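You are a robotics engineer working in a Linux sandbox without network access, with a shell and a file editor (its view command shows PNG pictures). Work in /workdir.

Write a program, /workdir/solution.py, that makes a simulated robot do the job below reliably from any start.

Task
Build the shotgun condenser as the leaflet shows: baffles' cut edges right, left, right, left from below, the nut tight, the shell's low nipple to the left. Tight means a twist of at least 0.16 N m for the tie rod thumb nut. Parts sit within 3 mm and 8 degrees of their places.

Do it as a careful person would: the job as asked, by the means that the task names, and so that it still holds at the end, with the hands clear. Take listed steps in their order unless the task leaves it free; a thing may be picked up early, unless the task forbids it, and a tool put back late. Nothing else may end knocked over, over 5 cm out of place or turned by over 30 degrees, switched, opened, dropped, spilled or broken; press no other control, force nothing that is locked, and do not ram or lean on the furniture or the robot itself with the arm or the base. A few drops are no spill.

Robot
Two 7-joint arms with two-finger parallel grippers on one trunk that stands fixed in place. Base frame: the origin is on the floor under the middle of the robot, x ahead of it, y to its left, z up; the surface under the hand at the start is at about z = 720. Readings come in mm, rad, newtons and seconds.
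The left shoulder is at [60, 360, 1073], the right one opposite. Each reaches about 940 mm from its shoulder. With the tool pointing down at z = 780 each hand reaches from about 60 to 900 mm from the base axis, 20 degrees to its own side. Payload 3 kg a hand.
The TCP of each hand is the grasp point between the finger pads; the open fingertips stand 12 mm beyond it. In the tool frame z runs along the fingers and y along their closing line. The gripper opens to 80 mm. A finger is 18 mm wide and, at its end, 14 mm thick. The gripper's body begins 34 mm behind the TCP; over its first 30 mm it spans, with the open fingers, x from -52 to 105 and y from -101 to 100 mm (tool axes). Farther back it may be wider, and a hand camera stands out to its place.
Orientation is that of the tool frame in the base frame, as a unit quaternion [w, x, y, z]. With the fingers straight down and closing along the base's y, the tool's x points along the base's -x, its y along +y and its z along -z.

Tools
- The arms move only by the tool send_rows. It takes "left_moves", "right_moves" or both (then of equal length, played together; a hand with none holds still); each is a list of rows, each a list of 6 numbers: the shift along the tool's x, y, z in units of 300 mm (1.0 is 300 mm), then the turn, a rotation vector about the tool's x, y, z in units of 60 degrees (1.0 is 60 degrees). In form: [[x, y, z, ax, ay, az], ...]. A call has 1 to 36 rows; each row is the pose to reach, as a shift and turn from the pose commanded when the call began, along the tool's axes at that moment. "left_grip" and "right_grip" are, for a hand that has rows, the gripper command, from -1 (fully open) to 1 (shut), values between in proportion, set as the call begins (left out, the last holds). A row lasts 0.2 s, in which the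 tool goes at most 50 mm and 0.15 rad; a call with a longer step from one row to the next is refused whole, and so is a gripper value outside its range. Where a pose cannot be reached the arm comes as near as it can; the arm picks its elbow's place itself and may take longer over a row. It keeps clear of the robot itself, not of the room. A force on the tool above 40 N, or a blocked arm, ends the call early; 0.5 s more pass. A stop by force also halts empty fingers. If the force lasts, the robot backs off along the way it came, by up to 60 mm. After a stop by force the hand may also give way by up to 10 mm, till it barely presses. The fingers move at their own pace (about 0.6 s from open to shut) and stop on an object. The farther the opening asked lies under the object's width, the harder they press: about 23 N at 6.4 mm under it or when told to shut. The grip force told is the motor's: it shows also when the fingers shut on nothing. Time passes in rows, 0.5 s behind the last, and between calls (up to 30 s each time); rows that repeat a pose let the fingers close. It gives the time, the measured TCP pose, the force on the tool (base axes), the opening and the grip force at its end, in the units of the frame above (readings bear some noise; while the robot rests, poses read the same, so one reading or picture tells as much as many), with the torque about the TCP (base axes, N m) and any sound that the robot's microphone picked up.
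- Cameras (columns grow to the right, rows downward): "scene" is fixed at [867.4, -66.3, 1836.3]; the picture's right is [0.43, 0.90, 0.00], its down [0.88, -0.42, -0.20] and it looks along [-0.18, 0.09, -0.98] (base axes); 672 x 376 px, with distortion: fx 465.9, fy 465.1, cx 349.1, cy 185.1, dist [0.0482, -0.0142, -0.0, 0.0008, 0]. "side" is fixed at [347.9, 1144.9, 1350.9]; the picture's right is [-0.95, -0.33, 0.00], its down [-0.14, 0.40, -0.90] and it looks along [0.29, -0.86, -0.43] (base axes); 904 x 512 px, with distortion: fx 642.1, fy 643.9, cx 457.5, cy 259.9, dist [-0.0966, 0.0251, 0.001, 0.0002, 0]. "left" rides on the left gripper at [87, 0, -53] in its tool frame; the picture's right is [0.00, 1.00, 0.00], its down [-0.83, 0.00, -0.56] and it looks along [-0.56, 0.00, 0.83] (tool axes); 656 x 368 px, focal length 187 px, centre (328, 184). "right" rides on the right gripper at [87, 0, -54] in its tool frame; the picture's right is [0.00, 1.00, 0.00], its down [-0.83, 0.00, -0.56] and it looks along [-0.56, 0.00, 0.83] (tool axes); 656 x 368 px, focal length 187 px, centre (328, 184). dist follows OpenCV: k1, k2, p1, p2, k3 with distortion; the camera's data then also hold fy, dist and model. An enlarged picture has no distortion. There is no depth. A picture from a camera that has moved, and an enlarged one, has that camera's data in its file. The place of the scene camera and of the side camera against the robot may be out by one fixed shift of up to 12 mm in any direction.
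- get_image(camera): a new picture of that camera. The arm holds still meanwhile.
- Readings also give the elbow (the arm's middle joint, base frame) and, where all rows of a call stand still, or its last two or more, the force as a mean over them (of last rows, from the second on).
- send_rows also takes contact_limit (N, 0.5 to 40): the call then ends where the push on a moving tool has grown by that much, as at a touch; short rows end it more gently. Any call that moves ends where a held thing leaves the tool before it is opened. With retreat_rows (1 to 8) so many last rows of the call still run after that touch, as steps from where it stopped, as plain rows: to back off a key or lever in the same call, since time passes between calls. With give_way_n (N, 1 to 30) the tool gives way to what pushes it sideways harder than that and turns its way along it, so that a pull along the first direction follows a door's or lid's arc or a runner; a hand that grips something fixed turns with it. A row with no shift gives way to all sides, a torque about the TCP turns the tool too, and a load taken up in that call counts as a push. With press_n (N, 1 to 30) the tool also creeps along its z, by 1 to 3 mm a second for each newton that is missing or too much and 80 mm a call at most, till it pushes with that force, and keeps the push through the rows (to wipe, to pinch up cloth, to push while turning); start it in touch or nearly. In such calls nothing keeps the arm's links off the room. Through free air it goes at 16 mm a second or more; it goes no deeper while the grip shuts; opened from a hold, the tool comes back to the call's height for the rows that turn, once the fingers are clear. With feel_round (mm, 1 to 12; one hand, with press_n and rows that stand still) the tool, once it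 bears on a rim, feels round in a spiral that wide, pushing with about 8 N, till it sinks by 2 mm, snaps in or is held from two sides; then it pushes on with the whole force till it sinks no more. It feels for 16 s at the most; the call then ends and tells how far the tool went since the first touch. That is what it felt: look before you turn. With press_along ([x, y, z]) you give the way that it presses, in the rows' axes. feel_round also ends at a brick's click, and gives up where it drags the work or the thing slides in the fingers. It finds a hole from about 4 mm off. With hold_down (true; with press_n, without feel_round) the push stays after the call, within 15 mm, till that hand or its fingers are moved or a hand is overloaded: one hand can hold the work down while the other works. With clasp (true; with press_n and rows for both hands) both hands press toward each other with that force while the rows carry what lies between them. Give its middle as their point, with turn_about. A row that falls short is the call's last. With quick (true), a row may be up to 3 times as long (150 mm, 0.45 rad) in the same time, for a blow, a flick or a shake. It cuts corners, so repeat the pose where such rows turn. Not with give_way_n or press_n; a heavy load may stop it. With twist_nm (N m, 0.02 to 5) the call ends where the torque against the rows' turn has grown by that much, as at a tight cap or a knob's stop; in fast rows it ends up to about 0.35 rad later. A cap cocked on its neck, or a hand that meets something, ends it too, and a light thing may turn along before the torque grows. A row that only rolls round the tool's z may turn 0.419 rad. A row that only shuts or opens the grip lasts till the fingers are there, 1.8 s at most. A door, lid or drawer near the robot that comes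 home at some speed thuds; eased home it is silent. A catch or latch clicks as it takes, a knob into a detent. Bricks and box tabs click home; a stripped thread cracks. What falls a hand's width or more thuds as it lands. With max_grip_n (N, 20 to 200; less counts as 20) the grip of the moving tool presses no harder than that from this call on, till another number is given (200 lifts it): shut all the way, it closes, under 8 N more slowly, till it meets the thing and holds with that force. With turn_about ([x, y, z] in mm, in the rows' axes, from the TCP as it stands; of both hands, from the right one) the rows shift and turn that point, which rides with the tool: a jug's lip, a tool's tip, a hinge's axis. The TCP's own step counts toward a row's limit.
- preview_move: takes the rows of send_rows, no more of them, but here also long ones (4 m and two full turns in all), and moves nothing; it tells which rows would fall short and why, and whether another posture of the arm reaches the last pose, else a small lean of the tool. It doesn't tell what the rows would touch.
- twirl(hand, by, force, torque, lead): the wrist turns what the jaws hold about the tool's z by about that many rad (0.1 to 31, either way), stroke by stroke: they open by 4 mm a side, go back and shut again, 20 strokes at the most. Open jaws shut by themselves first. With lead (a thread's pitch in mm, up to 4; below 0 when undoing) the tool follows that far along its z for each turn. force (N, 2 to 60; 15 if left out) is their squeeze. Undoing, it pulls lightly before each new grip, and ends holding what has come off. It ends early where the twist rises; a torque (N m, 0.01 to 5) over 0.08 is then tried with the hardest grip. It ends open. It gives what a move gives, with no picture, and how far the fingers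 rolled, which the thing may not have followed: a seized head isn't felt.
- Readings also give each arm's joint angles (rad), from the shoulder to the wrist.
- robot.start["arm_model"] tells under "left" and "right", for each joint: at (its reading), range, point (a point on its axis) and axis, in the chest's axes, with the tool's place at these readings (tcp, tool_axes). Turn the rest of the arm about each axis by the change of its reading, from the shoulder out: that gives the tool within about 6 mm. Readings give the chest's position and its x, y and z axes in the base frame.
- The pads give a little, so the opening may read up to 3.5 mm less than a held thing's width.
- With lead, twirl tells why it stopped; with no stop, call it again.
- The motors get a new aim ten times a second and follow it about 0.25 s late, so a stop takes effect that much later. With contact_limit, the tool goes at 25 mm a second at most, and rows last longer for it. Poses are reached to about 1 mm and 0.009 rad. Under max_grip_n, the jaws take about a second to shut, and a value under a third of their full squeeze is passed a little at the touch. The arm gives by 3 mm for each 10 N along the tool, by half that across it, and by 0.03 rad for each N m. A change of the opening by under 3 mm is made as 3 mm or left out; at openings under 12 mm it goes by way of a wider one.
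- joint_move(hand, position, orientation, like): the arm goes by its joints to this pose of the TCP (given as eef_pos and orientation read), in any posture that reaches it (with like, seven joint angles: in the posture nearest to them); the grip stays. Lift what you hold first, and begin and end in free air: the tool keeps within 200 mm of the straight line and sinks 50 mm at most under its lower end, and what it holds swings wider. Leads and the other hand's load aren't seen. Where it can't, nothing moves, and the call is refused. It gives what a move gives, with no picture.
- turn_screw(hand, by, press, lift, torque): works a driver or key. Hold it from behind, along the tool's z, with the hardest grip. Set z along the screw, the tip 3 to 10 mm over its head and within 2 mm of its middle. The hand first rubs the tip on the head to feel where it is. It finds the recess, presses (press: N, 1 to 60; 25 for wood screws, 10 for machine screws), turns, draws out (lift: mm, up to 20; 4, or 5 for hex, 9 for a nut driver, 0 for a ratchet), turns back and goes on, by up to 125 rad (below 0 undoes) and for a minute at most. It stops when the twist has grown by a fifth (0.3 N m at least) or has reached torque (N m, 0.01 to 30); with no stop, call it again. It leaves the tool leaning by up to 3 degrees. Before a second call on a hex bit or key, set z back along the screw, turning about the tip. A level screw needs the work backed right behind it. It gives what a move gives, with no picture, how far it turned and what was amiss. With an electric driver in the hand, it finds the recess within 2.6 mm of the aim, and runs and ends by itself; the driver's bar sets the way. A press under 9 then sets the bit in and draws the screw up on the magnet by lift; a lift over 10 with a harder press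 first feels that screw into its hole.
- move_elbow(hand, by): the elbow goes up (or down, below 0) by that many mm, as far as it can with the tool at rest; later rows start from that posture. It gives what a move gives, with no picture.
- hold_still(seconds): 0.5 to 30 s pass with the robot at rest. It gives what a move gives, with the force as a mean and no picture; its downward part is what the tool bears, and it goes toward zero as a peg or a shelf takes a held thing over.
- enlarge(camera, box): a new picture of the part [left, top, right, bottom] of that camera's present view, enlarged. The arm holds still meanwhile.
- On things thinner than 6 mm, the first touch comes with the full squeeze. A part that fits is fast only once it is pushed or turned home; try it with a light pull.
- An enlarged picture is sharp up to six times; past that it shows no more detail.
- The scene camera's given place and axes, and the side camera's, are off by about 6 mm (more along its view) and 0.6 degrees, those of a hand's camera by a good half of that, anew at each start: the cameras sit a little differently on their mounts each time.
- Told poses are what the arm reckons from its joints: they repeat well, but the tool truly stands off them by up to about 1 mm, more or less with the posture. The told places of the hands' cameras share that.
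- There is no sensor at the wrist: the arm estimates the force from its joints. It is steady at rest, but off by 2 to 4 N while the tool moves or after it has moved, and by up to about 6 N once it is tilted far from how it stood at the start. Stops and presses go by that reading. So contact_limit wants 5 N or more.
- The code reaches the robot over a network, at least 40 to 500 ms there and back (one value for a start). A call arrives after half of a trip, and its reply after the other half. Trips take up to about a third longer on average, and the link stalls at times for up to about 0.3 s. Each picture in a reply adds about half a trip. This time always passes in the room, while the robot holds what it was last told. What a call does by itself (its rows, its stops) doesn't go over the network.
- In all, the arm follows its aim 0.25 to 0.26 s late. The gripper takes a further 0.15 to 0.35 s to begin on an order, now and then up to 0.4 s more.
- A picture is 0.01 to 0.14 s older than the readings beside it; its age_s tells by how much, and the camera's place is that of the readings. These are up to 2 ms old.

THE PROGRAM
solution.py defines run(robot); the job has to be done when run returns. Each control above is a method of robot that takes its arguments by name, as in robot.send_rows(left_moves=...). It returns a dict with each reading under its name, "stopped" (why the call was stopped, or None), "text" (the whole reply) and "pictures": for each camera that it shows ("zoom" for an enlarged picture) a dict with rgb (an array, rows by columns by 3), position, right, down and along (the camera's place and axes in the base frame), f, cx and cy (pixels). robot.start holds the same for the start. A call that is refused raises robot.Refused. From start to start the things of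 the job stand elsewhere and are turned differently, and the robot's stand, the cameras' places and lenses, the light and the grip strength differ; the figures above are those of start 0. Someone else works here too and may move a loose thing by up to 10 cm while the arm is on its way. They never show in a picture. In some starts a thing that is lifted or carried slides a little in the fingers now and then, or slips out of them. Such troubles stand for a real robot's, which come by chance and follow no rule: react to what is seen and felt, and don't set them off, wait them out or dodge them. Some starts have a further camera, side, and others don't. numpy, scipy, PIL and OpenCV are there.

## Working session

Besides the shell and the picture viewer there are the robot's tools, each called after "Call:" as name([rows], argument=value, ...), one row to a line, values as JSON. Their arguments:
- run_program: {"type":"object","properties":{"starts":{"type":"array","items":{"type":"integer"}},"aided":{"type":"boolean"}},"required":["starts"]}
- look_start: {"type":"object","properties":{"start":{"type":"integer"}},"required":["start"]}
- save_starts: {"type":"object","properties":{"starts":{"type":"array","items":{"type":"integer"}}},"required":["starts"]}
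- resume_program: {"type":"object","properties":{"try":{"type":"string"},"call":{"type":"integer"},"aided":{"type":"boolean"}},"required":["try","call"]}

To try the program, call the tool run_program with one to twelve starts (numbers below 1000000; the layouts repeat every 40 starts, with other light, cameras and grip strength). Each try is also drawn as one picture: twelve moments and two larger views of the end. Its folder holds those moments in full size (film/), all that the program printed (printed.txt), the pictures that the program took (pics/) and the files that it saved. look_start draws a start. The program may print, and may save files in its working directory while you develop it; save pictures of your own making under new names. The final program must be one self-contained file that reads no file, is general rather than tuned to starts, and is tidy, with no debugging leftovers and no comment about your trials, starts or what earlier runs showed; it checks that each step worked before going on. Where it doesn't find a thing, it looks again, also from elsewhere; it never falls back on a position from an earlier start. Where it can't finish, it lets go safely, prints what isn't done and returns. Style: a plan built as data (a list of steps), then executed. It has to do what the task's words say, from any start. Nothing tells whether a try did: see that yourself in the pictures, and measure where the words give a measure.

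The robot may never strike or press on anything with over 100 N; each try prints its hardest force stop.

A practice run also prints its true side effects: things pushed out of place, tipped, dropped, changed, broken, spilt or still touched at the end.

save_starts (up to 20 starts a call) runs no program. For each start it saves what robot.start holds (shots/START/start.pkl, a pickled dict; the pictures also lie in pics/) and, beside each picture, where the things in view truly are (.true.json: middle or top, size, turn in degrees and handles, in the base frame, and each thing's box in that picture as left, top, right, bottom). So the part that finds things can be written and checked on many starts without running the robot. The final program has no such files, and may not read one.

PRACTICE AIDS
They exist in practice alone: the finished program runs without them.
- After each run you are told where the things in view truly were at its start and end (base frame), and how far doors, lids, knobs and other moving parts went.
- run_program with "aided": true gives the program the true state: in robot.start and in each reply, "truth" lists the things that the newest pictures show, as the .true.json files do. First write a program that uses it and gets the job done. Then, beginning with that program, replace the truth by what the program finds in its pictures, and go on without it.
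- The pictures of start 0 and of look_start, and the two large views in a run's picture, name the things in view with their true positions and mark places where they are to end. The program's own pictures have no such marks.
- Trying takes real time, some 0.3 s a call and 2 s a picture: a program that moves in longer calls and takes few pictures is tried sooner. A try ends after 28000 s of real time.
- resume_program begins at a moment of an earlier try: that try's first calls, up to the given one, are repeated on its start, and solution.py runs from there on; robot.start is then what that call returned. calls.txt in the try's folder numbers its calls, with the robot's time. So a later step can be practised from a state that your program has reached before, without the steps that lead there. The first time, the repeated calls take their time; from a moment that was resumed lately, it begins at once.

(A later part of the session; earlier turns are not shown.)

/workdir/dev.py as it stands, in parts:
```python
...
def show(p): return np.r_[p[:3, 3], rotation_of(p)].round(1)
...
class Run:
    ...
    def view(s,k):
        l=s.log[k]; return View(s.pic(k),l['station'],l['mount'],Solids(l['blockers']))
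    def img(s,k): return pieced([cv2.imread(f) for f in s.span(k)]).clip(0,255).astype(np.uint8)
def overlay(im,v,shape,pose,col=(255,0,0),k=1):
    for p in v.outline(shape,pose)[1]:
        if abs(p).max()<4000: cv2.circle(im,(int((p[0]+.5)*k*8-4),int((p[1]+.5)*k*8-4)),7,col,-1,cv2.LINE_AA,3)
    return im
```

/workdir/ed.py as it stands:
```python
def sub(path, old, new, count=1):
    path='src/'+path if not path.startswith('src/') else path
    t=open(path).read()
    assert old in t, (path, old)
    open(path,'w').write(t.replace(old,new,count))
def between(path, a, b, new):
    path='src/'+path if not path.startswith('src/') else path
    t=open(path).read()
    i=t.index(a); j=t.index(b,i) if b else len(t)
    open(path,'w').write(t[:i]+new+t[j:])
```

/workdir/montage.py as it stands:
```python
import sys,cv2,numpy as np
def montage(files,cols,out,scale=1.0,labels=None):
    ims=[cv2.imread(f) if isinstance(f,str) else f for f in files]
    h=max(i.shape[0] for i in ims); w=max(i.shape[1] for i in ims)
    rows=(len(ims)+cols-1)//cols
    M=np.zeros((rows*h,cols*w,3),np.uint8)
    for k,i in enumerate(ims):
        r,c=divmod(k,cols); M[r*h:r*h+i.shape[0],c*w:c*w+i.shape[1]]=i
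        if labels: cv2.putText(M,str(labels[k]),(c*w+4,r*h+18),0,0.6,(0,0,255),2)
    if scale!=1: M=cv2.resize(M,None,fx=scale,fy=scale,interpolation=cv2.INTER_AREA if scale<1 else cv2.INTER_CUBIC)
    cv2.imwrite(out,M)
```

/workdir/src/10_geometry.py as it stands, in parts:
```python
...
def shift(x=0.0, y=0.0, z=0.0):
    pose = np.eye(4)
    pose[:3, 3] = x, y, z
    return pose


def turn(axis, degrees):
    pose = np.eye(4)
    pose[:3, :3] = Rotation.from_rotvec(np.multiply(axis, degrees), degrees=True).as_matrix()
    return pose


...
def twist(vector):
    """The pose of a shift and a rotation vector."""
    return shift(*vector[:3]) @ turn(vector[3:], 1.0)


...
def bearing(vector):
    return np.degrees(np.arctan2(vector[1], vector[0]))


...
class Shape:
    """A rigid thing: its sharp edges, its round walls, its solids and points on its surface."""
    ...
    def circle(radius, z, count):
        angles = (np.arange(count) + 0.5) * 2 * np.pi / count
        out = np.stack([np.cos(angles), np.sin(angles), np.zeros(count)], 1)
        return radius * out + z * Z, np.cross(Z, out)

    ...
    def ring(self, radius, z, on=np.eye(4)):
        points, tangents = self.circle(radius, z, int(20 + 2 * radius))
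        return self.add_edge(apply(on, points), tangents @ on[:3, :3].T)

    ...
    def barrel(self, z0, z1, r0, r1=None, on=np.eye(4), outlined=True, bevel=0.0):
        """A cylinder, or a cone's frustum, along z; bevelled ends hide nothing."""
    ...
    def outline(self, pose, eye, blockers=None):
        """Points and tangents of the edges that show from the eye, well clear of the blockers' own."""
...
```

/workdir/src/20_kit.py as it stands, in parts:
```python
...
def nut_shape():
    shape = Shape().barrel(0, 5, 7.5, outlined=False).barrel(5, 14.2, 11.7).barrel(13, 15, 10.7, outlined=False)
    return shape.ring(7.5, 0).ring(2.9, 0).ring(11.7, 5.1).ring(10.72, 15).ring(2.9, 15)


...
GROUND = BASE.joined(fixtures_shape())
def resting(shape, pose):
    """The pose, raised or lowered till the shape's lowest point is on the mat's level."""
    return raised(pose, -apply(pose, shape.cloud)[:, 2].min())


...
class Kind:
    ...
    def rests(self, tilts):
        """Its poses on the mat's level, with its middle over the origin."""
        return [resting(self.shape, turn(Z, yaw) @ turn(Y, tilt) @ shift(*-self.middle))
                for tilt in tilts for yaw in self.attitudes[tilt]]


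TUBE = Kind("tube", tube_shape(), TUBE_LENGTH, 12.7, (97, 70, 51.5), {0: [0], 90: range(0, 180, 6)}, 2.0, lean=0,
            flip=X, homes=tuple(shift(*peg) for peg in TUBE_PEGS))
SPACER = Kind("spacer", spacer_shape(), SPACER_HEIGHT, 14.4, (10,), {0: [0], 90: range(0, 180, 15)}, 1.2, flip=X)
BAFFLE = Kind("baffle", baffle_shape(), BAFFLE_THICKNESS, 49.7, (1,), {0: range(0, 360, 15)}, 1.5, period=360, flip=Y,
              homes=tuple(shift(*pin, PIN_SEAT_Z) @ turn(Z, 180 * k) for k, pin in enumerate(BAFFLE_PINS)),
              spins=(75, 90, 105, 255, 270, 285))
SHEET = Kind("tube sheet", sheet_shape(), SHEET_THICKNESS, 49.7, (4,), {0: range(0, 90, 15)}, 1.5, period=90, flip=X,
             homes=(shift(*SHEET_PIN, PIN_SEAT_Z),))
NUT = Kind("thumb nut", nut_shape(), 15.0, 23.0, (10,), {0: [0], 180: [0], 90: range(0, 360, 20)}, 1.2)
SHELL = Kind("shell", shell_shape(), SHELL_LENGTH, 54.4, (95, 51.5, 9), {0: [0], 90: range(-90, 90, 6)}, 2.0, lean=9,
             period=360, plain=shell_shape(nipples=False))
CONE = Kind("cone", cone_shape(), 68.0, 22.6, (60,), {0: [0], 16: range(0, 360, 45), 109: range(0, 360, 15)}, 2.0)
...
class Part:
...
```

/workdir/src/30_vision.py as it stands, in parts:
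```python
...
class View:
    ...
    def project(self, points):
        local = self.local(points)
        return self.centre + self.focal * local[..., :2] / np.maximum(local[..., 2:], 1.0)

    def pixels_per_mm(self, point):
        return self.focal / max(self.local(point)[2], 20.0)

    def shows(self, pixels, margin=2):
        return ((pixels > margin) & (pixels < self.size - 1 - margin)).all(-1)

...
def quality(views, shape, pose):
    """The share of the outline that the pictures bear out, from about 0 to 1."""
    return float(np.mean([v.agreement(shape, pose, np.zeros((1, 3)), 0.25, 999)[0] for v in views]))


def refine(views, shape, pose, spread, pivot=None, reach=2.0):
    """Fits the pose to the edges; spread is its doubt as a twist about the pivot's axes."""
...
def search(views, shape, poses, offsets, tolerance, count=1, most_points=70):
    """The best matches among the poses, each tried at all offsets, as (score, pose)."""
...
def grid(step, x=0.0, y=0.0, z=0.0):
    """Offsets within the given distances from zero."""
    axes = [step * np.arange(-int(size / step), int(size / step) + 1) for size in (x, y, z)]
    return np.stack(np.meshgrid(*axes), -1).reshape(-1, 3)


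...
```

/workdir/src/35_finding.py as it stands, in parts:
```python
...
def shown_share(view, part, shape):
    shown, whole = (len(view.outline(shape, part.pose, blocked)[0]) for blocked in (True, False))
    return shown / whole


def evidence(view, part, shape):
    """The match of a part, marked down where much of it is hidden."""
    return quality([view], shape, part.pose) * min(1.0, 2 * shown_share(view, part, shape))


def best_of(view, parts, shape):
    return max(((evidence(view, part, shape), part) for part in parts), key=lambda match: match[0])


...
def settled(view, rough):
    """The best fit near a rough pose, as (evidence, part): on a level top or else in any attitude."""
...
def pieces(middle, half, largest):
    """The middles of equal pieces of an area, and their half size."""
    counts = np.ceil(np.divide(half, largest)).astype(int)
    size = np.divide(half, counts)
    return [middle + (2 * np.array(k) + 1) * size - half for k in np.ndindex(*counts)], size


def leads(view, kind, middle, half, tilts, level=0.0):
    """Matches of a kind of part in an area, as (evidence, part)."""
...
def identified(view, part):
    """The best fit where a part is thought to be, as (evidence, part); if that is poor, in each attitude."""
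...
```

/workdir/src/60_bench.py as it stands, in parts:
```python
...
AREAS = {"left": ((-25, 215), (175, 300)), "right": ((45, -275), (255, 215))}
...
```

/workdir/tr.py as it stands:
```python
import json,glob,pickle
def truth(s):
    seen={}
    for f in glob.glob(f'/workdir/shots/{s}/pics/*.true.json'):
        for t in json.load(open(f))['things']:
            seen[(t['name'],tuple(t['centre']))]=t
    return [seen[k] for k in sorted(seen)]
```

```bash
cd /workdir && grep -n -e leads -e confirm runs/012_start17/notes.txt | grep spacer | cut -c1-220 | head -14; grep -e leads -e confirm runs/012_start0/notes.txt | grep nut | cut -c1-220; cat > t11.py <<'EOF'
from dev import *
r=Run('runs/012_start0')
for k in (117,118,121,122):
    v=r.view(k); t=time.time()
    s,p=identified(v,Part(NUT,shift(-202.3,-298.3,-12)))
    print(k,round(s,2),show(p.pose),p.tilt,time.time()-t)
EOF
python3 t11.py
```

```text
23:  57.0 c53 p34 leads spacer [0] [(0.97, [-101, 214, 8]), (0.97, [-101, 214, 8]), (0.91, [-55, 440, -5]), (0.89, [-47, 151, 8]), (0.83, [71, 461, -5]), (0.7, [9, 282, 13]), (0.68, [9, 226, 13]), (0.68, [-12, 226, 13])]
24:  57.0 c54 p35 confirm spacer 0.96 [-101.5 213.8 0.0 0.0 -0.0 -0.0] -> [-101.3 213.9 0.0 0.0 -0.0 -0.0]
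25:  57.0 c55 p36 confirm spacer 0.93 [-54.9 439.8 -12.0 0.0 -0.0 0.0] -> [-54.5 440.0 -12.0 0.0 -0.0 -0.0]
26:  57.0 c56 p37 confirm spacer 0.91 [-47.1 150.8 0.0 -0.0 0.0 0.0] -> [-47.1 150.9 0.0 0.0 0.0 -0.0]
27:  57.0 c57 p38 confirm spacer 0.83 [70.5 461.5 -12.0 -0.0 -0.0 0.0] -> [70.7 461.6 -12.0 -0.0 -0.0 -0.0]
28:  57.0 c57 p38 leads spacer [90] [(0.75, [83, 242, 7]), (0.65, [-158, 375, 7]), (0.55, [-158, 383, 7]), (0.51, [-171, -82, 7]), (0.48, [-157, 305, 7]), (0.48, [-158, 307, 7]), (0.47, [71, 462, -5]), (0.47, [-176, 42, 
29:  57.0 c58 p39 confirm spacer 0.57 [-165.0 375.0 7.0 -0.1 90.0 0.1] -> [-164.8 374.8 7.0 -0.4 90.0 0.4]
130: 211.6 c185 p70 confirm spacer 0.03 [-47.1 150.9 0.0 0.0 0.0 -0.0] -> [-44.9 148.3 0.0 0.0 0.0 -0.0]
132: 215.2 c189 p72 leads spacer [0] [(0.98, [-101, 214, 8]), (0.91, [-40, 241, 8]), (0.8, [-13, 225, 13]), (0.7, [-13, 125, 13]), (0.69, [9, 125, 13]), (0.68, [11, 225, 7]), (0.64, [11, 283, 7]), (0.57, [-103, 211, 7])]
133: 215.2 c190 p73 confirm spacer 0.91 [-40.0 240.7 0.0 0.0 -0.0 -0.0] -> [-40.0 240.8 0.0 0.0 -0.0 -0.0]
135: 221.6 c192 p74 confirm spacer 0.91 [-40.0 240.8 0.0 0.0 -0.0 -0.0] -> [-40.4 241.7 0.0 0.0 -0.0 0.0]
173: 272.3 c238 p85 confirm spacer 0.83 [70.7 461.6 -12.0 -0.0 -0.0 -0.0] -> [69.8 461.6 -11.7 -0.0 -0.0 0.0]
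177: 279.7 c242 p86 confirm spacer 0.84 [69.8 461.6 -11.7 -0.0 -0.0 0.0] -> [69.9 461.8 -11.7 0.0 -0.0 0.0]
181: 287.4 c246 p87 confirm spacer 0.83 [69.9 461.8 -11.7 0.0 -0.0 0.0] -> [70.0 461.8 -11.4 0.0 -0.0 0.0]
  27.4 c28 p17 leads thumb nut [0] [(0.94, [-151, -310, 7]), (0.93, [-151, -310, 8])]
  27.4 c29 p18 confirm thumb nut 0.86 [-150.8 -310.3 -0.2 -3.0 -0.7 0.2] -> [-150.5 -310.1 0.3 -3.0 -0.7 -0.1]
 431.1 c369 p114 confirm thumb nut 0.79 [-150.5 -310.1 0.3 -3.0 -0.7 -0.1] -> [-152.6 -309.8 0.0 -3.0 -0.7 -2.5]
 441.5 c377 p116 leads thumb nut [0] [(0.86, [-203, -299, -5]), (0.86, [-203, -299, -4]), (0.86, [-203, -299, -5]), (0.86, [-203, -299, -5]), (0.53, [-66, -198, 19]), (0.52, [-66, -198, 19]), (0.51, [-59, -192, 7])]
 441.5 c378 p117 confirm thumb nut 0.74 [-203.3 -298.7 -12.0 0.0 0.0 0.0] -> [-202.3 -298.3 -12.0 0.0 0.0 -0.0]
 446.2 c380 p118 confirm thumb nut 0.42 [-202.3 -298.3 -12.0 0.0 0.0 -0.0] -> [-205.5 -297.9 -12.1 -0.0 0.0 -0.0]
 450.4 c384 p120 leads thumb nut [0] [(0.91, [-204, -299, -5]), (0.91, [-204, -299, -5]), (0.91, [-204, -299, -5]), (0.85, [-204, -299, -5]), (0.84, [-204, -299, -5]), (0.55, [-207, -299, -4]), (0.54, [-60, -191, 8]), (0
 450.4 c385 p121 confirm thumb nut 0.79 [-203.9 -299.0 -12.0 -0.0 -0.0 0.0] -> [-203.8 -298.8 -12.1 -0.0 -0.0 -0.0]
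 454.9 c387 p122 confirm thumb nut 0.39 [-203.8 -298.8 -12.1 -0.0 -0.0 -0.0] -> [-206.6 -297.5 -12.2 0.0 -0.0 0.0]
 458.7 c391 p124 leads thumb nut [0] [(0.91, [-204, -299, -5]), (0.91, [-204, -299, -5]), (0.91, [-204, -299, -5]), (0.88, [-204, -299, -5]), (0.57, [-60, -191, 8]), (0.57, [-59, -191, 7]), (0.53, [-207, -299, -4]), (0.4
 458.7 c392 p125 confirm thumb nut 0.79 [-203.9 -298.8 -12.0 0.0 -0.0 -0.0] -> [-203.7 -298.6 -12.1 -0.0 -0.0 -0.0]
 463.3 c394 p126 confirm thumb nut 0.39 [-203.7 -298.6 -12.1 -0.0 -0.0 -0.0] -> [-207.0 -297.6 -12.1 -0.0 -0.0 0.0]
 467.1 c398 p128 leads thumb nut [0] [(0.89, [-204, -299, -5]), (0.89, [-204, -299, -5]), (0.87, [-204, -299, -5]), (0.54, [-59, -191, 8]), (0.49, [-207, -299, -4]), (0.41, [-67, -197, 19]), (0.4, [-74, -198, 19])]
 467.1 c399 p129 confirm thumb nut 0.81 [-204.0 -299.1 -12.0 -0.0 -0.0 -0.0] -> [-203.8 -298.8 -12.1 -0.0 -0.0 0.0]
 471.7 c401 p130 confirm thumb nut 0.39 [-203.8 -298.8 -12.1 -0.0 -0.0 0.0] -> [-206.6 -297.3 -12.2 0.0 -0.0 0.0]
117 0.74 [-202.3 -298.3  -12.     0.    -0.     0. ] 0.00011459665254114654 1.8531904220581055
118 0.58 [-204.2 -297.9    2.4   -0.  -180.    -0. ] 179.99988540334746 1.352562665939331
121 0.79 [-203.8 -298.8  -12.1   -0.    -0.     0. ] 0.00011459665254114654 0.11116886138916016
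122 0.62 [-203.9 -297.8    2.5    0.  -180.     0. ] 179.99988540334746 1.2195353507995605
```

```bash
cd /workdir && python3 - <<'EOF'
from dev import *
r=Run('runs/012_start17')
for k,l in enumerate(r.log[:42]): print(k,l['tag'],l['side'],l['pose'][:3,3].round())
EOF
```

```text
0 look over the right side right [ 560. -150.  328.]
1 look over the right side right [-48. -61. 201.]
2 look over the right side right [-111.  -68.  200.]
3 look over the right side right [-76. -17. 200.]
4 look over the right side right [-43. -26. 200.]
5 look over the right side right [ -59. -274.  300.]
6 look over the right side right [ -60. -275.  300.]
7 look over the right side right [ -60. -275.  300.]
8 look over the right side right [ -60. -275.  300.]
9 look over the right side right [ -60. -275.  300.]
10 look over the right side right [ -60. -275.  300.]
11 look over the right side right [ -60. -275.  300.]
12 look over the right side right [ -60. -275.  300.]
13 look over the right side right [ -60. -275.  300.]
14 look over the right side right [ -60. -275.  300.]
15 look over the right side right [ -60. -275.  300.]
16 look over the right side right [ -60. -275.  300.]
17 look over the right side right [ -60. -275.  300.]
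18 look over the right side right [ -60. -275.  300.]
19 look over the left side left [-77.   7. 200.]
20 look over the left side left [-118.   55.  201.]
21 look over the left side left [-56.  55. 200.]
22 look over the left side left [-45.  21. 199.]
23 look over the left side left [-48. 214. 300.]
24 look over the left side left [-48. 214. 300.]
25 look over the left side left [-48. 214. 300.]
26 look over the left side left [-48. 214. 300.]
27 look over the left side left [-51. 216. 300.]
28 look over the left side left [-51. 216. 300.]
29 look over the left side left [-51. 216. 300.]
30 look over the left side left [-51. 216. 300.]
31 look over the left side left [-50. 215. 300.]
32 look over the left side left [-50. 215. 300.]
33 look over the left side left [-50. 215. 300.]
34 look over the left side left [-50. 215. 300.]
35 look over the left side left [-50. 215. 300.]
36 look over the left side left [-50. 215. 300.]
37 look over the left side left [-50. 215. 300.]
38 look over the left side left [-50. 215. 300.]
39 look over the left side left [-50. 215. 300.]
40 tube 1 left [ 81. 300. 145.]
41 tube 1 left [ 12.  11. 268.]
```

```bash
cd /workdir && python3 - <<'EOF'
from dev import *
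r=Run('runs/012_start17'); r0=Run('runs/012_start0')
ims=[]
for k in (31,32,33,34):
    v=r.view(k); im=r.img(k).copy(); p=v.project(np.array([75,429.6,-5.]))
    cv2.circle(im,(int(p[0]),int(p[1])),22,(0,0,255),1); ims.append(im)
for k,p in ((117,[-204.2,-297.9,2.4]),(118,[-204.2,-297.9,2.4])):
    v=r0.view(k); im=r0.img(k).copy(); overlay(im,v,NUT.shape,shift(*p)@turn(Y,180),(0,0,255)); ims.append(im)
montage(ims,2,'v/a.png')
EOF
```

```text
(no output)
```

View /workdir/v/a.png

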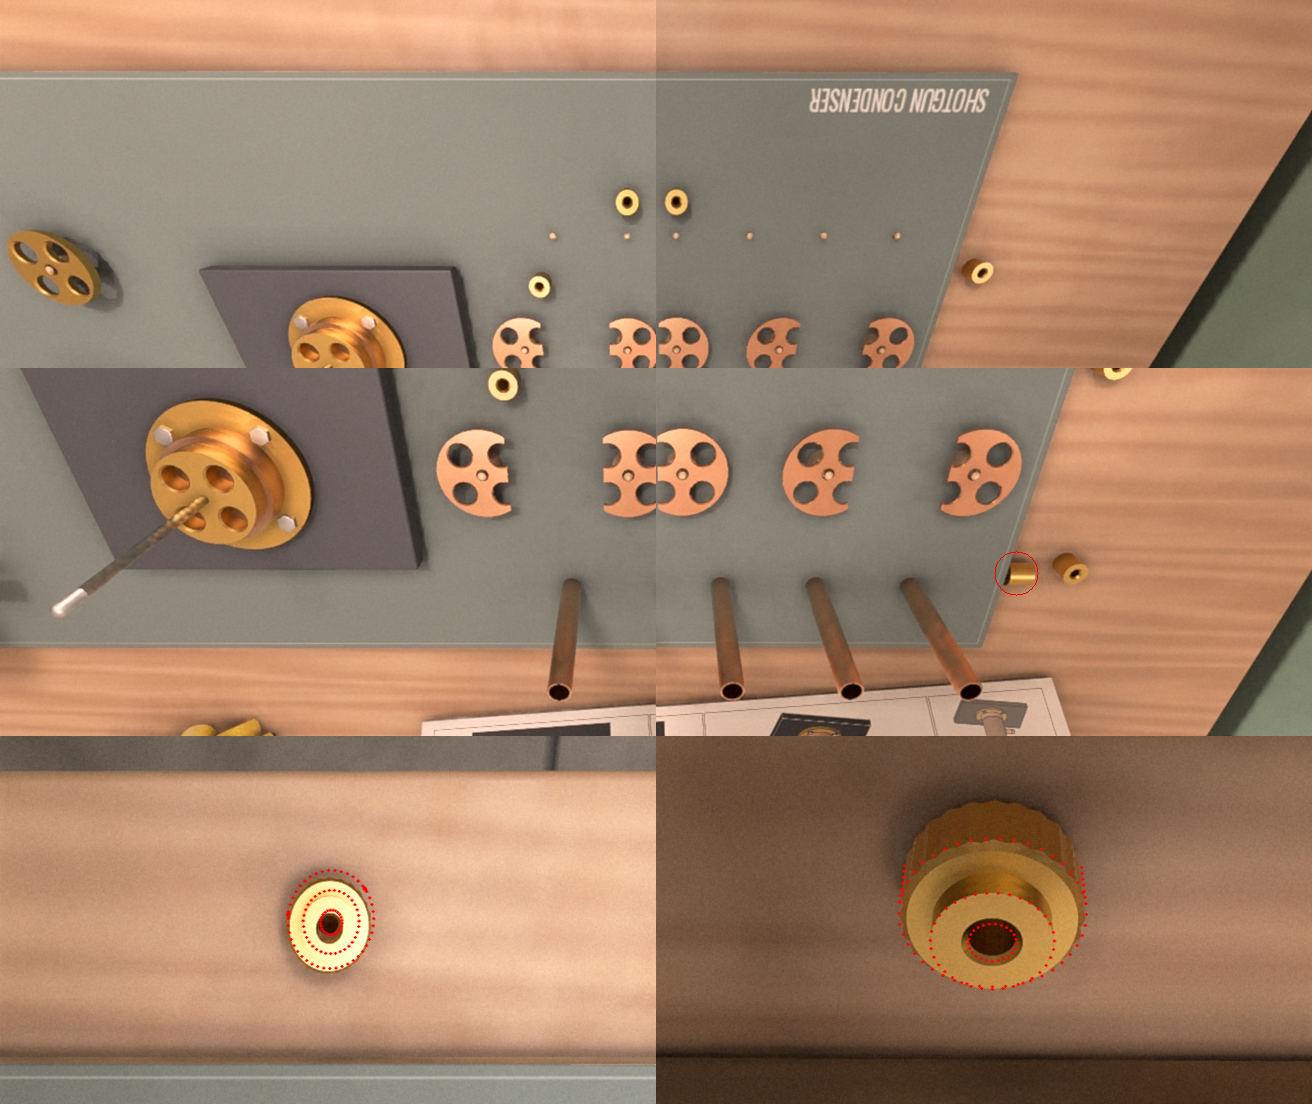

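```bash
cd /workdir && cat > t11.py <<'EOF'
from dev import *
r=Run('runs/012_start17')
v=r.view(34)
middle,half=np.array(AREAS['left'],float); cells,size=pieces(middle,half,np.multiply(1.2,(75,125)))
print(cells,size)
t=time.time()
for s,p in leads(v,SPACER,cells[3],size,[90]): print(round(s,2),p.middle.round(),round(p.tilt))
print(time.time()-t)
true=Part(SPACER,shift(75,429.6,-12)@resting(SPACER.shape,turn(Z,90)@turn(Y,90)@shift(z=-7.5)))
s,p=settled(v,true); print('true',s,p.middle,show(p.pose),shown_share(v,p,SPACER.shape))
places,sz=pieces(cells[3],size,50)
poses=[shift(*pl)@rest for rest in SPACER.rests([90]) for pl in places]
m=search([v],SPACER.shape,poses,grid(1.2,*sz+1.2),1.2,count=4)
for k,(s,pose) in enumerate(m):
    q=Part(SPACER,pose)
    if k<12 or np.linalg.norm(q.middle[:2]-(75,425))<12 and k<120: print(k,round(s,2),q.middle.round(),round(bearing(pose[:2,2])),round(shown_share(v,q,SPACER.shape),2))
im=r.img(34); im=cv2.resize(im,None,fx=8,fy=8,interpolation=cv2.INTER_CUBIC); overlay(im,v,SPACER.shape,p.pose,(0,0,255),8); c=(v.project(p.middle)*8).astype(int)
cv2.imwrite('v/a.png',im[c[1]-200:c[1]+200,c[0]-300:c[0]+300])
EOF
python3 t11.py
```

```text
[array([-112.5,   65. ]), array([-112.5,  365. ]), array([62.5, 65. ]), array([ 62.5, 365. ])] [ 87.5 150. ]
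0.39 [113. 314.   7.] 90
0.29 [108. 379.   7.] 90
0.08 [ 87. 304.  23.] 90
0.54 [ 71. 462.  -5.] 90
0.5 [ 80. 474.  -5.] 90
0.75 [ 83. 242.   7.] 90
0.47 [ 67. 455.  -5.] 90
-0.05 [ 20. 270.   7.] 90
1.7208664417266846
true 0.40526092052459717 [ 68.37 421.99   7.  ] [ 68.  414.5   7.  -67.4  70.5  67.4] 1.0
0 0.75 [149. 251.   7.] 105 0.09
1 0.75 [148. 329.   7.] 120 0.0
2 0.73 [143. 249.   7.] 105 0.01
3 0.69 [116. 316.   7.] 120 0.42
4 0.69 [142. 327.   7.] 120 0.05
5 0.69 [105. 377.   7.] 120 0.6
6 0.68 [ 98. 307.   7.] 105 0.65
7 0.67 [137. 248.   7.] 105 0.0
8 0.66 [ -8. 229.   7.] 120 0.3
9 0.61 [147. 248.   7.] 90 0.26
10 0.56 [ 14. 283.   7.] 105 0.1
11 0.56 [ -9. 228.   7.] 135 0.34
60 0.44 [ 79. 429.   7.] 15 1.0
78 0.41 [ 67. 423.   7.] 15 1.0
87 0.4 [ 80. 428.   7.] 0 1.0
97 0.4 [ 67. 424.   7.] 30 1.0
106 0.38 [ 70. 428.   7.] 15 1.0
```

View /workdir/v/a.png

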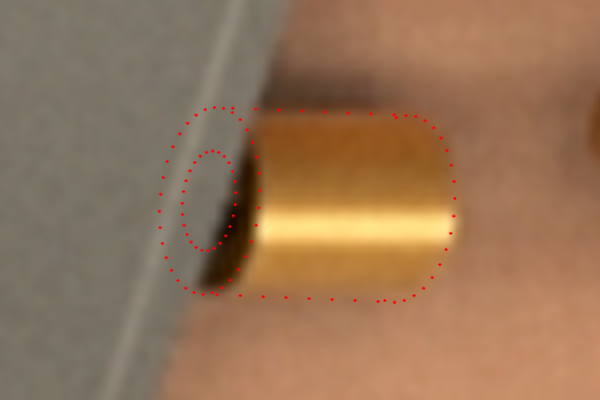

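```bash
cd /workdir && for s in 1 4 19 21; do echo == $s; grep -e leads -e confirm runs/012_start$s/notes.txt | grep spacer | awk '$1<75' | grep -A3 'leads spacer \[90' | cut -c1-200; done; cat >> t11.py <<'EOF'
true=Part(SPACER,shift(75,429.6,-12)@resting(SPACER.shape,turn(Z,90)@turn(Y,90)@shift(z=-7.5)))
v.blockers=GROUND.solids
p=Part(SPACER,refine([v],SPACER.shape,true.pose,(3,3,.3,0,0,8),shift(*true.middle),1.8)); print(p.middle,evidence(v,p,SPACER.shape),shown_share(v,p,SPACER.shape))
s,p=settled(v,true); print('true',s,p.middle)
EOF
python3 t11.py | tail -2
```

```text
== 1
  65.9 c62 p43 leads spacer [90] [(0.7, [25, 436, -5]), (0.63, [-158, 381, 7]), (0.57, [-158, 375, 7]), (0.51, [-158, 326, 7]), (0.5, [-158, 391, 7]), (0.5, [-158, 302, 7]), (0.47, [-158, 307, 7]), (0
  65.9 c63 p44 confirm spacer 0.78 [24.4 428.7 -5.0 -67.8 70.2 67.8] -> [24.4 428.8 -5.0 -67.4 70.5 67.4]
== 4
  59.7 c58 p39 leads spacer [90] [(0.98, [109, 175, 7]), (0.94, [117, 174, 7]), (0.6, [-159, 375, 7]), (0.49, [-71, 432, -5]), (0.48, [-92, -21, 7]), (0.48, [-159, 305, 7]), (0.47, [82, 180, 7]), (0.4
  59.7 c59 p40 confirm spacer 0.98 [107.2 168.0 7.0 -60.9 74.2 60.9] -> [108.4 167.9 7.0 -60.9 74.2 60.9]
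== 19
== 21
  61.9 c58 p39 leads spacer [90] [(0.61, [69, 240, 23]), (0.58, [-158, 305, 7]), (0.57, [-158, 325, 7]), (0.52, [-90, 435, -5]), (0.51, [-159, 376, 7]), (0.5, [-159, 383, 7]), (0.48, [159, 69, -5]), (
  61.9 c59 p40 confirm spacer 0.42 [69.9 232.7 23.0 -72.9 66.9 72.9] -> [80.3 233.5 13.0 -72.3 67.3 72.3]
  61.9 c60 p41 confirm spacer 0.4 [-165.9 305.3 7.0 -0.4 90.0 0.4] -> [-166.0 307.2 7.0 0.3 90.0 -0.3]
  61.9 c61 p42 confirm spacer 0.71 [-165.9 324.5 7.0 -0.4 90.0 0.4] -> [-166.0 325.1 6.6 -0.3 94.4 0.3]
[ 75.1  429.53  -4.98] 0.6019909812003067 0.44329896907216493
true 0.6036616342583883 [ 75.11 429.55  -4.99]
```

```bash
cd /workdir && python3 - <<'EOF'
from dev import *
ims=[]
for s,k,p in (('4',40,[108.4,167.9,7,-60.9,74.2,60.9]),('21',42,[-166.0,325.1,6.6,-0.3,94.4,0.3])):
    r=Run('runs/012_start'+s); v=r.view(k); im=r.img(k).copy(); overlay(im,v,SPACER.shape,twist(np.array(p)),(0,0,255)); ims.append(im)
    print(shown_share(v,Part(SPACER,twist(np.array(p))),SPACER.shape))
montage(ims,2,'v/a.png')
EOF
python3 -c "
from tr import truth
for t in truth(4): print(t['name'],t['centre'],t['size'])
"
```

```text
0.5258620689655172
0.9652173913043478
brass spacer [494.0, 340.0, 739.0] [16.0, 16.0, 15.0]
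brass spacer [543.0, -65.0, 739.0] [16.0, 16.0, 15.0]
brass spacer [564.0, 299.0, 739.0] [16.0, 16.0, 15.0]
brass spacer [564.0, 384.0, 727.0] [16.0, 16.0, 15.0]
brass spacer [596.0, 132.0, 739.0] [16.0, 16.0, 15.0]
brass tube sheet [575.0, -235.0, 747.0] [50.0, 50.0, 6.0]
condenser shell [844.0, -288.0, 747.0] [104.0, 54.0, 104.0]
cut baffle [635.0, 85.0, 745.0] [38.0, 50.0, 2.0]
cut baffle [635.0, 176.0, 745.0] [38.0, 50.0, 2.0]
cut baffle [635.0, 245.0, 745.0] [38.0, 50.0, 2.0]
cut baffle [635.0, 336.0, 745.0] [38.0, 50.0, 2.0]
inlet cone [722.0, -420.0, 766.0] [59.0, 59.0, 68.0]
vapour tube [715.0, 135.0, 783.0] [13.0, 13.0, 103.0]
vapour tube [715.0, 195.0, 783.0] [13.0, 13.0, 103.0]
vapour tube [715.0, 255.0, 783.0] [13.0, 13.0, 103.0]
vapour tube [715.0, 315.0, 783.0] [13.0, 13.0, 103.0]
```

View /workdir/v/a.png

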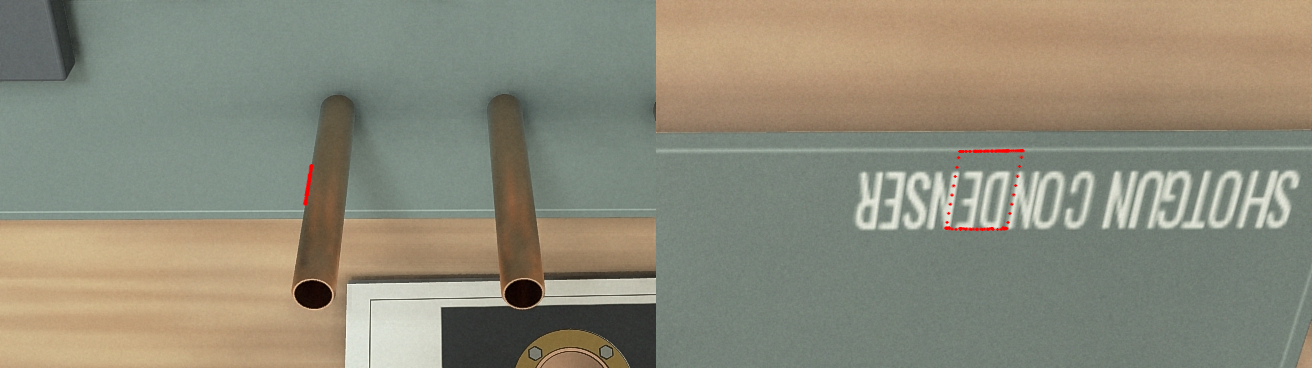

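```bash
cd /workdir && python3 - <<'EOF'
from ed import *
F='35_finding.py'
between(F,'def shown_share(','def best_of(','''def shown_share(view, part, shape):
    """The share of the part's outline, by its length in the picture, that nothing hides."""
    cell = 2 * view.pixels_per_mm(part.middle)
    shown, whole = (len(np.unique(view.outline(shape, part.pose, blocked)[1] // cell, axis=0))
                    for blocked in (True, False))
    return shown / whole


def warm_share(view, part):
    """The share of the part's picture that has the colour or the glare of brass and copper."""
    pixels = view.project(0.2 * part.middle + 0.8 * part.cloud)
    columns, rows = pixels[view.shows(pixels)].astype(int).T
    red, _, blue = view.image[rows, columns].T
    return ((red > 1.3 * blue) | (red > 248)).sum() / len(pixels)


def credit(view, part, shape):
    """A weight for a match, small where much of it is hidden or has the wrong colour."""
    return min(1.0, 2 * shown_share(view, part, shape)) * min(1.0, 3 * warm_share(view, part))


def evidence(view, part, shape):
    return quality([view], shape, part.pose) * credit(view, part, shape)


''')
between(F,'''    distinct = []
    for score, pose in matches[:200]:''','def identified','''    distinct = []
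    for part in [Part(kind, pose) for score, pose in matches[:200] if score > 0.2]:
        if len(distinct) < 8 and all(np.linalg.norm(part.middle - other.middle) > 6 for other in distinct):
            distinct += [part] if credit(view, part, shape) > 0.75 else []
    return [settled(view, part) for part in distinct]


''')
EOF
cat > t12.py <<'EOF'
from dev import *
import re
from multiprocessing import Pool
KINDS={k.name:k for k in (TUBE,SPACER,BAFFLE,SHEET,NUT,SHELL,CONE)}
def one(d):
    r=Run(d); res={}
    for l in open(d+'/notes.txt'):
        m=re.match(r'\s*\S+ c\d+ p(\d+) confirm (.*) ([\d.]+) \[.*-> \[(.*)\]',l)
        if not m or float(m[3])<0.65: continue
        k=int(m[1]); kind=KINDS[m[2]]; p=Part(kind,twist(np.array(m[4].split(),float))); v=r.view(k)
        res.setdefault(kind.name,[]).append((round(warm_share(v,p),2),round(shown_share(v,p,kind.plain or kind.shape),2),k))
    return d[5:]+' '+' '.join(f"{n}:{min(v)[0]}(p{min(v)[2]})/{min(x[1] for x in v)}" for n,v in res.items())
if __name__=='__main__':
    for l in Pool(2).imap(one,sorted(glob.glob('runs/01[12]_*'))): print(l)
EOF
python3 t12.py
cat > t11.py <<'EOF'
from dev import *
import dev
def variants():
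    def body(): return Shape().barrel(0, 5, 7.5, outlined=False).barrel(5, 14.2, 11.7).barrel(13, 15, 10.7, outlined=False)
    yield 'old',nut_shape()
    yield 'a',body().ring(7.5,0).ring(2.9,0).ring(11.7,5.1).ring(10.72,15).ring(2.9,15).ring(3.7,0).ring(7.5,5)
    yield 'b',body().ring(7.5,0).ring(2.9,0).ring(11.7,5.1).ring(10.72,15).ring(2.9,15).ring(3.7,0).ring(7.5,5).ring(11.7,14.2)
    yield 'c',body().ring(7.5,0).ring(2.9,0).ring(10.72,5).ring(10.72,15).ring(2.9,15).ring(3.7,0).ring(7.5,5).ring(11.7,14.2).ring(11.7,5.8)
    yield 'd',body().ring(7.5,0).ring(2.9,0).ring(10.72,5).ring(10.72,15).ring(2.9,15).ring(3.7,0).ring(7.5,5).ring(11.7,14.2)
r=Run('runs/012_start0'); r1=Run('runs/012_start1'); r2=Run('runs/012_start10')
for n,sh in variants():
    NUT.shape=sh; out=[n]
    for k in (117,118,121,122):
        v=r.view(k)
        out.append('%.2f/%.2f'%(settled(v,Part(NUT,shift(-204,-298,3)@turn(Y,180)))[0],settled(v,Part(NUT,shift(-203.8,-298.8,-12)))[0]))
    for rr,k,p in ((r,18,(-150.5,-310,0)),(r,114,(-152.6,-309.8,0)),(r1,155,(-46.8,-331.2,0)),(r2,121,(-66.7,-350.8,0))):
        v=rr.view(k); out.append('up %.2f/%.2f'%(settled(v,Part(NUT,shift(*p)))[0],settled(v,Part(NUT,shift(*p)@shift(z=15)@turn(Y,180)))[0]))
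    for rr,k in ((r1,156),(r1,157),(r1,158),(r2,123),(r2,124)):
        v=rr.view(k); e=rr.log[k]['extra']; out.append('%.2f'%quality([v],sh,refine([v],sh,e['held'][1],(.5,.5,.5,.5,.5,0))))
    print(*out)
EOF
python3 t11.py
```

```text
011_start0 tube sheet:0.79(p5)/0.98 cone:0.93(p11)/0.84 thumb nut:1.0(p18)/1.0 tube:0.93(p40)/0.91 baffle:0.56(p27)/0.96 spacer:0.57(p37)/1.0
011_start2 tube sheet:0.5(p5)/1.0 shell:0.9(p8)/0.82 cone:0.99(p11)/1.0 thumb nut:1.0(p18)/1.0 tube:0.79(p57)/0.91 baffle:0.62(p28)/0.95 spacer:0.88(p36)/0.79
011_start3 tube sheet:0.79(p5)/1.0 shell:0.92(p8)/0.8 cone:1.0(p136)/0.85 thumb nut:1.0(p18)/1.0 tube:0.98(p40)/0.91 baffle:0.73(p30)/0.96 spacer:0.9(p37)/0.78
012_start0 tube sheet:0.8(p5)/0.99 cone:0.96(p11)/0.84 thumb nut:1.0(p18)/1.0 tube:0.93(p50)/0.92 baffle:0.62(p28)/0.97 spacer:0.74(p36)/1.0
012_start1 tube sheet:0.76(p5)/1.0 shell:0.94(p171)/0.81 cone:0.9(p15)/0.85 thumb nut:1.0(p22)/1.0 tube:0.95(p50)/0.92 baffle:0.17(p132)/0.96 spacer:0.17(p39)/0.83
012_start10 tube sheet:0.51(p5)/1.0 shell:0.97(p131)/0.81 cone:1.0(p11)/1.0 thumb nut:1.0(p18)/1.0 tube:0.88(p45)/0.91 baffle:0.56(p27)/0.83 spacer:0.83(p35)/0.78
012_start16 tube sheet:0.36(p5)/1.0 shell:0.9(p8)/0.79 cone:1.0(p11)/1.0 thumb nut:1.0(p18)/1.0 tube:0.83(p40)/0.96 baffle:0.71(p30)/0.96 spacer:0.24(p38)/1.0
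012_start17 tube sheet:0.73(p5)/0.98 shell:0.92(p8)/1.0 cone:0.99(p11)/0.81 thumb nut:1.0(p18)/1.0 tube:1.0(p64)/0.98 baffle:0.75(p28)/0.96 spacer:1.0(p35)/1.0
012_start19 tube sheet:0.73(p5)/0.99 shell:0.93(p8)/1.0 cone:1.0(p11)/1.0 thumb nut:1.0(p18)/1.0 tube:0.77(p40)/0.96 baffle:0.69(p30)/0.97 spacer:0.52(p37)/0.76
012_start21 tube sheet:0.7(p5)/0.99 shell:0.99(p8)/1.0 cone:1.0(p11)/1.0 thumb nut:1.0(p18)/1.0 tube:0.92(p53)/0.95 baffle:0.71(p30)/0.97 spacer:0.0(p42)/1.0
012_start23 tube sheet:0.71(p5)/1.0 shell:0.73(p8)/1.0 cone:0.89(p11)/1.0 thumb nut:1.0(p18)/1.0 tube:0.82(p41)/0.9 baffle:0.56(p28)/0.97 spacer:0.6(p36)/0.78
012_start4 tube sheet:0.29(p5)/1.0 shell:0.98(p8)/1.0 cone:1.0(p11)/1.0 thumb nut:1.0(p18)/1.0 tube:0.82(p41)/0.99 baffle:0.54(p27)/0.95 spacer:0.38(p35)/0.27
012_start5 tube sheet:0.79(p5)/1.0 shell:0.97(p8)/1.0 cone:1.0(p11)/1.0 thumb nut:1.0(p18)/1.0 tube:0.99(p55)/0.92 baffle:0.75(p30)/0.96 spacer:0.43(p37)/1.0
012_start6 tube sheet:0.5(p5)/0.99 shell:0.96(p8)/1.0 thumb nut:1.0(p21)/1.0 tube:0.77(p56)/0.89 baffle:0.71(p30)/0.96 spacer:0.95(p41)/1.0
012_start7 tube sheet:0.89(p5)/1.0 shell:0.99(p8)/0.79 cone:1.0(p11)/1.0 thumb nut:1.0(p18)/1.0 tube:0.98(p51)/0.89 baffle:0.71(p27)/0.97 spacer:0.83(p36)/1.0
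old 0.69/0.80 0.59/0.35 0.60/0.79 0.63/0.40 up 0.81/0.58 up 0.87/0.42 up 0.86/0.41 up 0.85/0.36 0.84 0.80 0.69 0.76 0.66
a 0.72/0.80 0.64/0.35 0.68/0.79 0.70/0.40 up 0.81/0.44 up 0.87/0.30 up 0.86/0.31 up 0.85/0.30 0.84 0.80 0.69 0.76 0.66
b 0.69/0.79 0.66/0.33 0.69/0.74 0.70/0.33 up 0.78/0.36 up 0.85/0.30 up 0.85/0.32 up 0.84/0.30 0.77 0.72 0.70 0.69 0.65
c 0.75/0.79 0.63/0.32 0.73/0.75 0.62/0.35 up 0.78/0.53 up 0.85/0.29 up 0.85/0.31 up 0.84/0.29 0.75 0.71 0.67 0.69 0.58
d 0.73/0.85 0.62/0.29 0.76/0.75 0.66/0.29 up 0.84/0.47 up 0.87/0.30 up 0.88/0.32 up 0.87/0.30 0.82 0.77 0.74 0.74 0.65
```

```bash
cd /workdir && python3 - <<'EOF'
from dev import *
ims=[]
for s,k in (('1',132),('1',39),('16',38),('4',5),('4',35),('17',39)):
    r=Run('runs/012_start'+s); im=r.img(k); ims.append(im[84:284,200:456].copy()); print(s,k,im[184,340][::-1],im[172,328][::-1],im[100,210][::-1])
montage(ims,3,'v/a.png')
EOF
```

```text
1 132 [230 220 208] [233 225 214] [120 125 112]
1 39 [131 104  62] [217 212 196] [120 125 115]
16 38 [223 214 197] [223 214 195] [108 115 104]
4 5 [135 108  52] [234 230 208] [102 112 106]
4 35 [250 249 223] [246 248 224] [123 141 131]
17 39 [250 224 203] [137 129 115] [183 132 103]
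```

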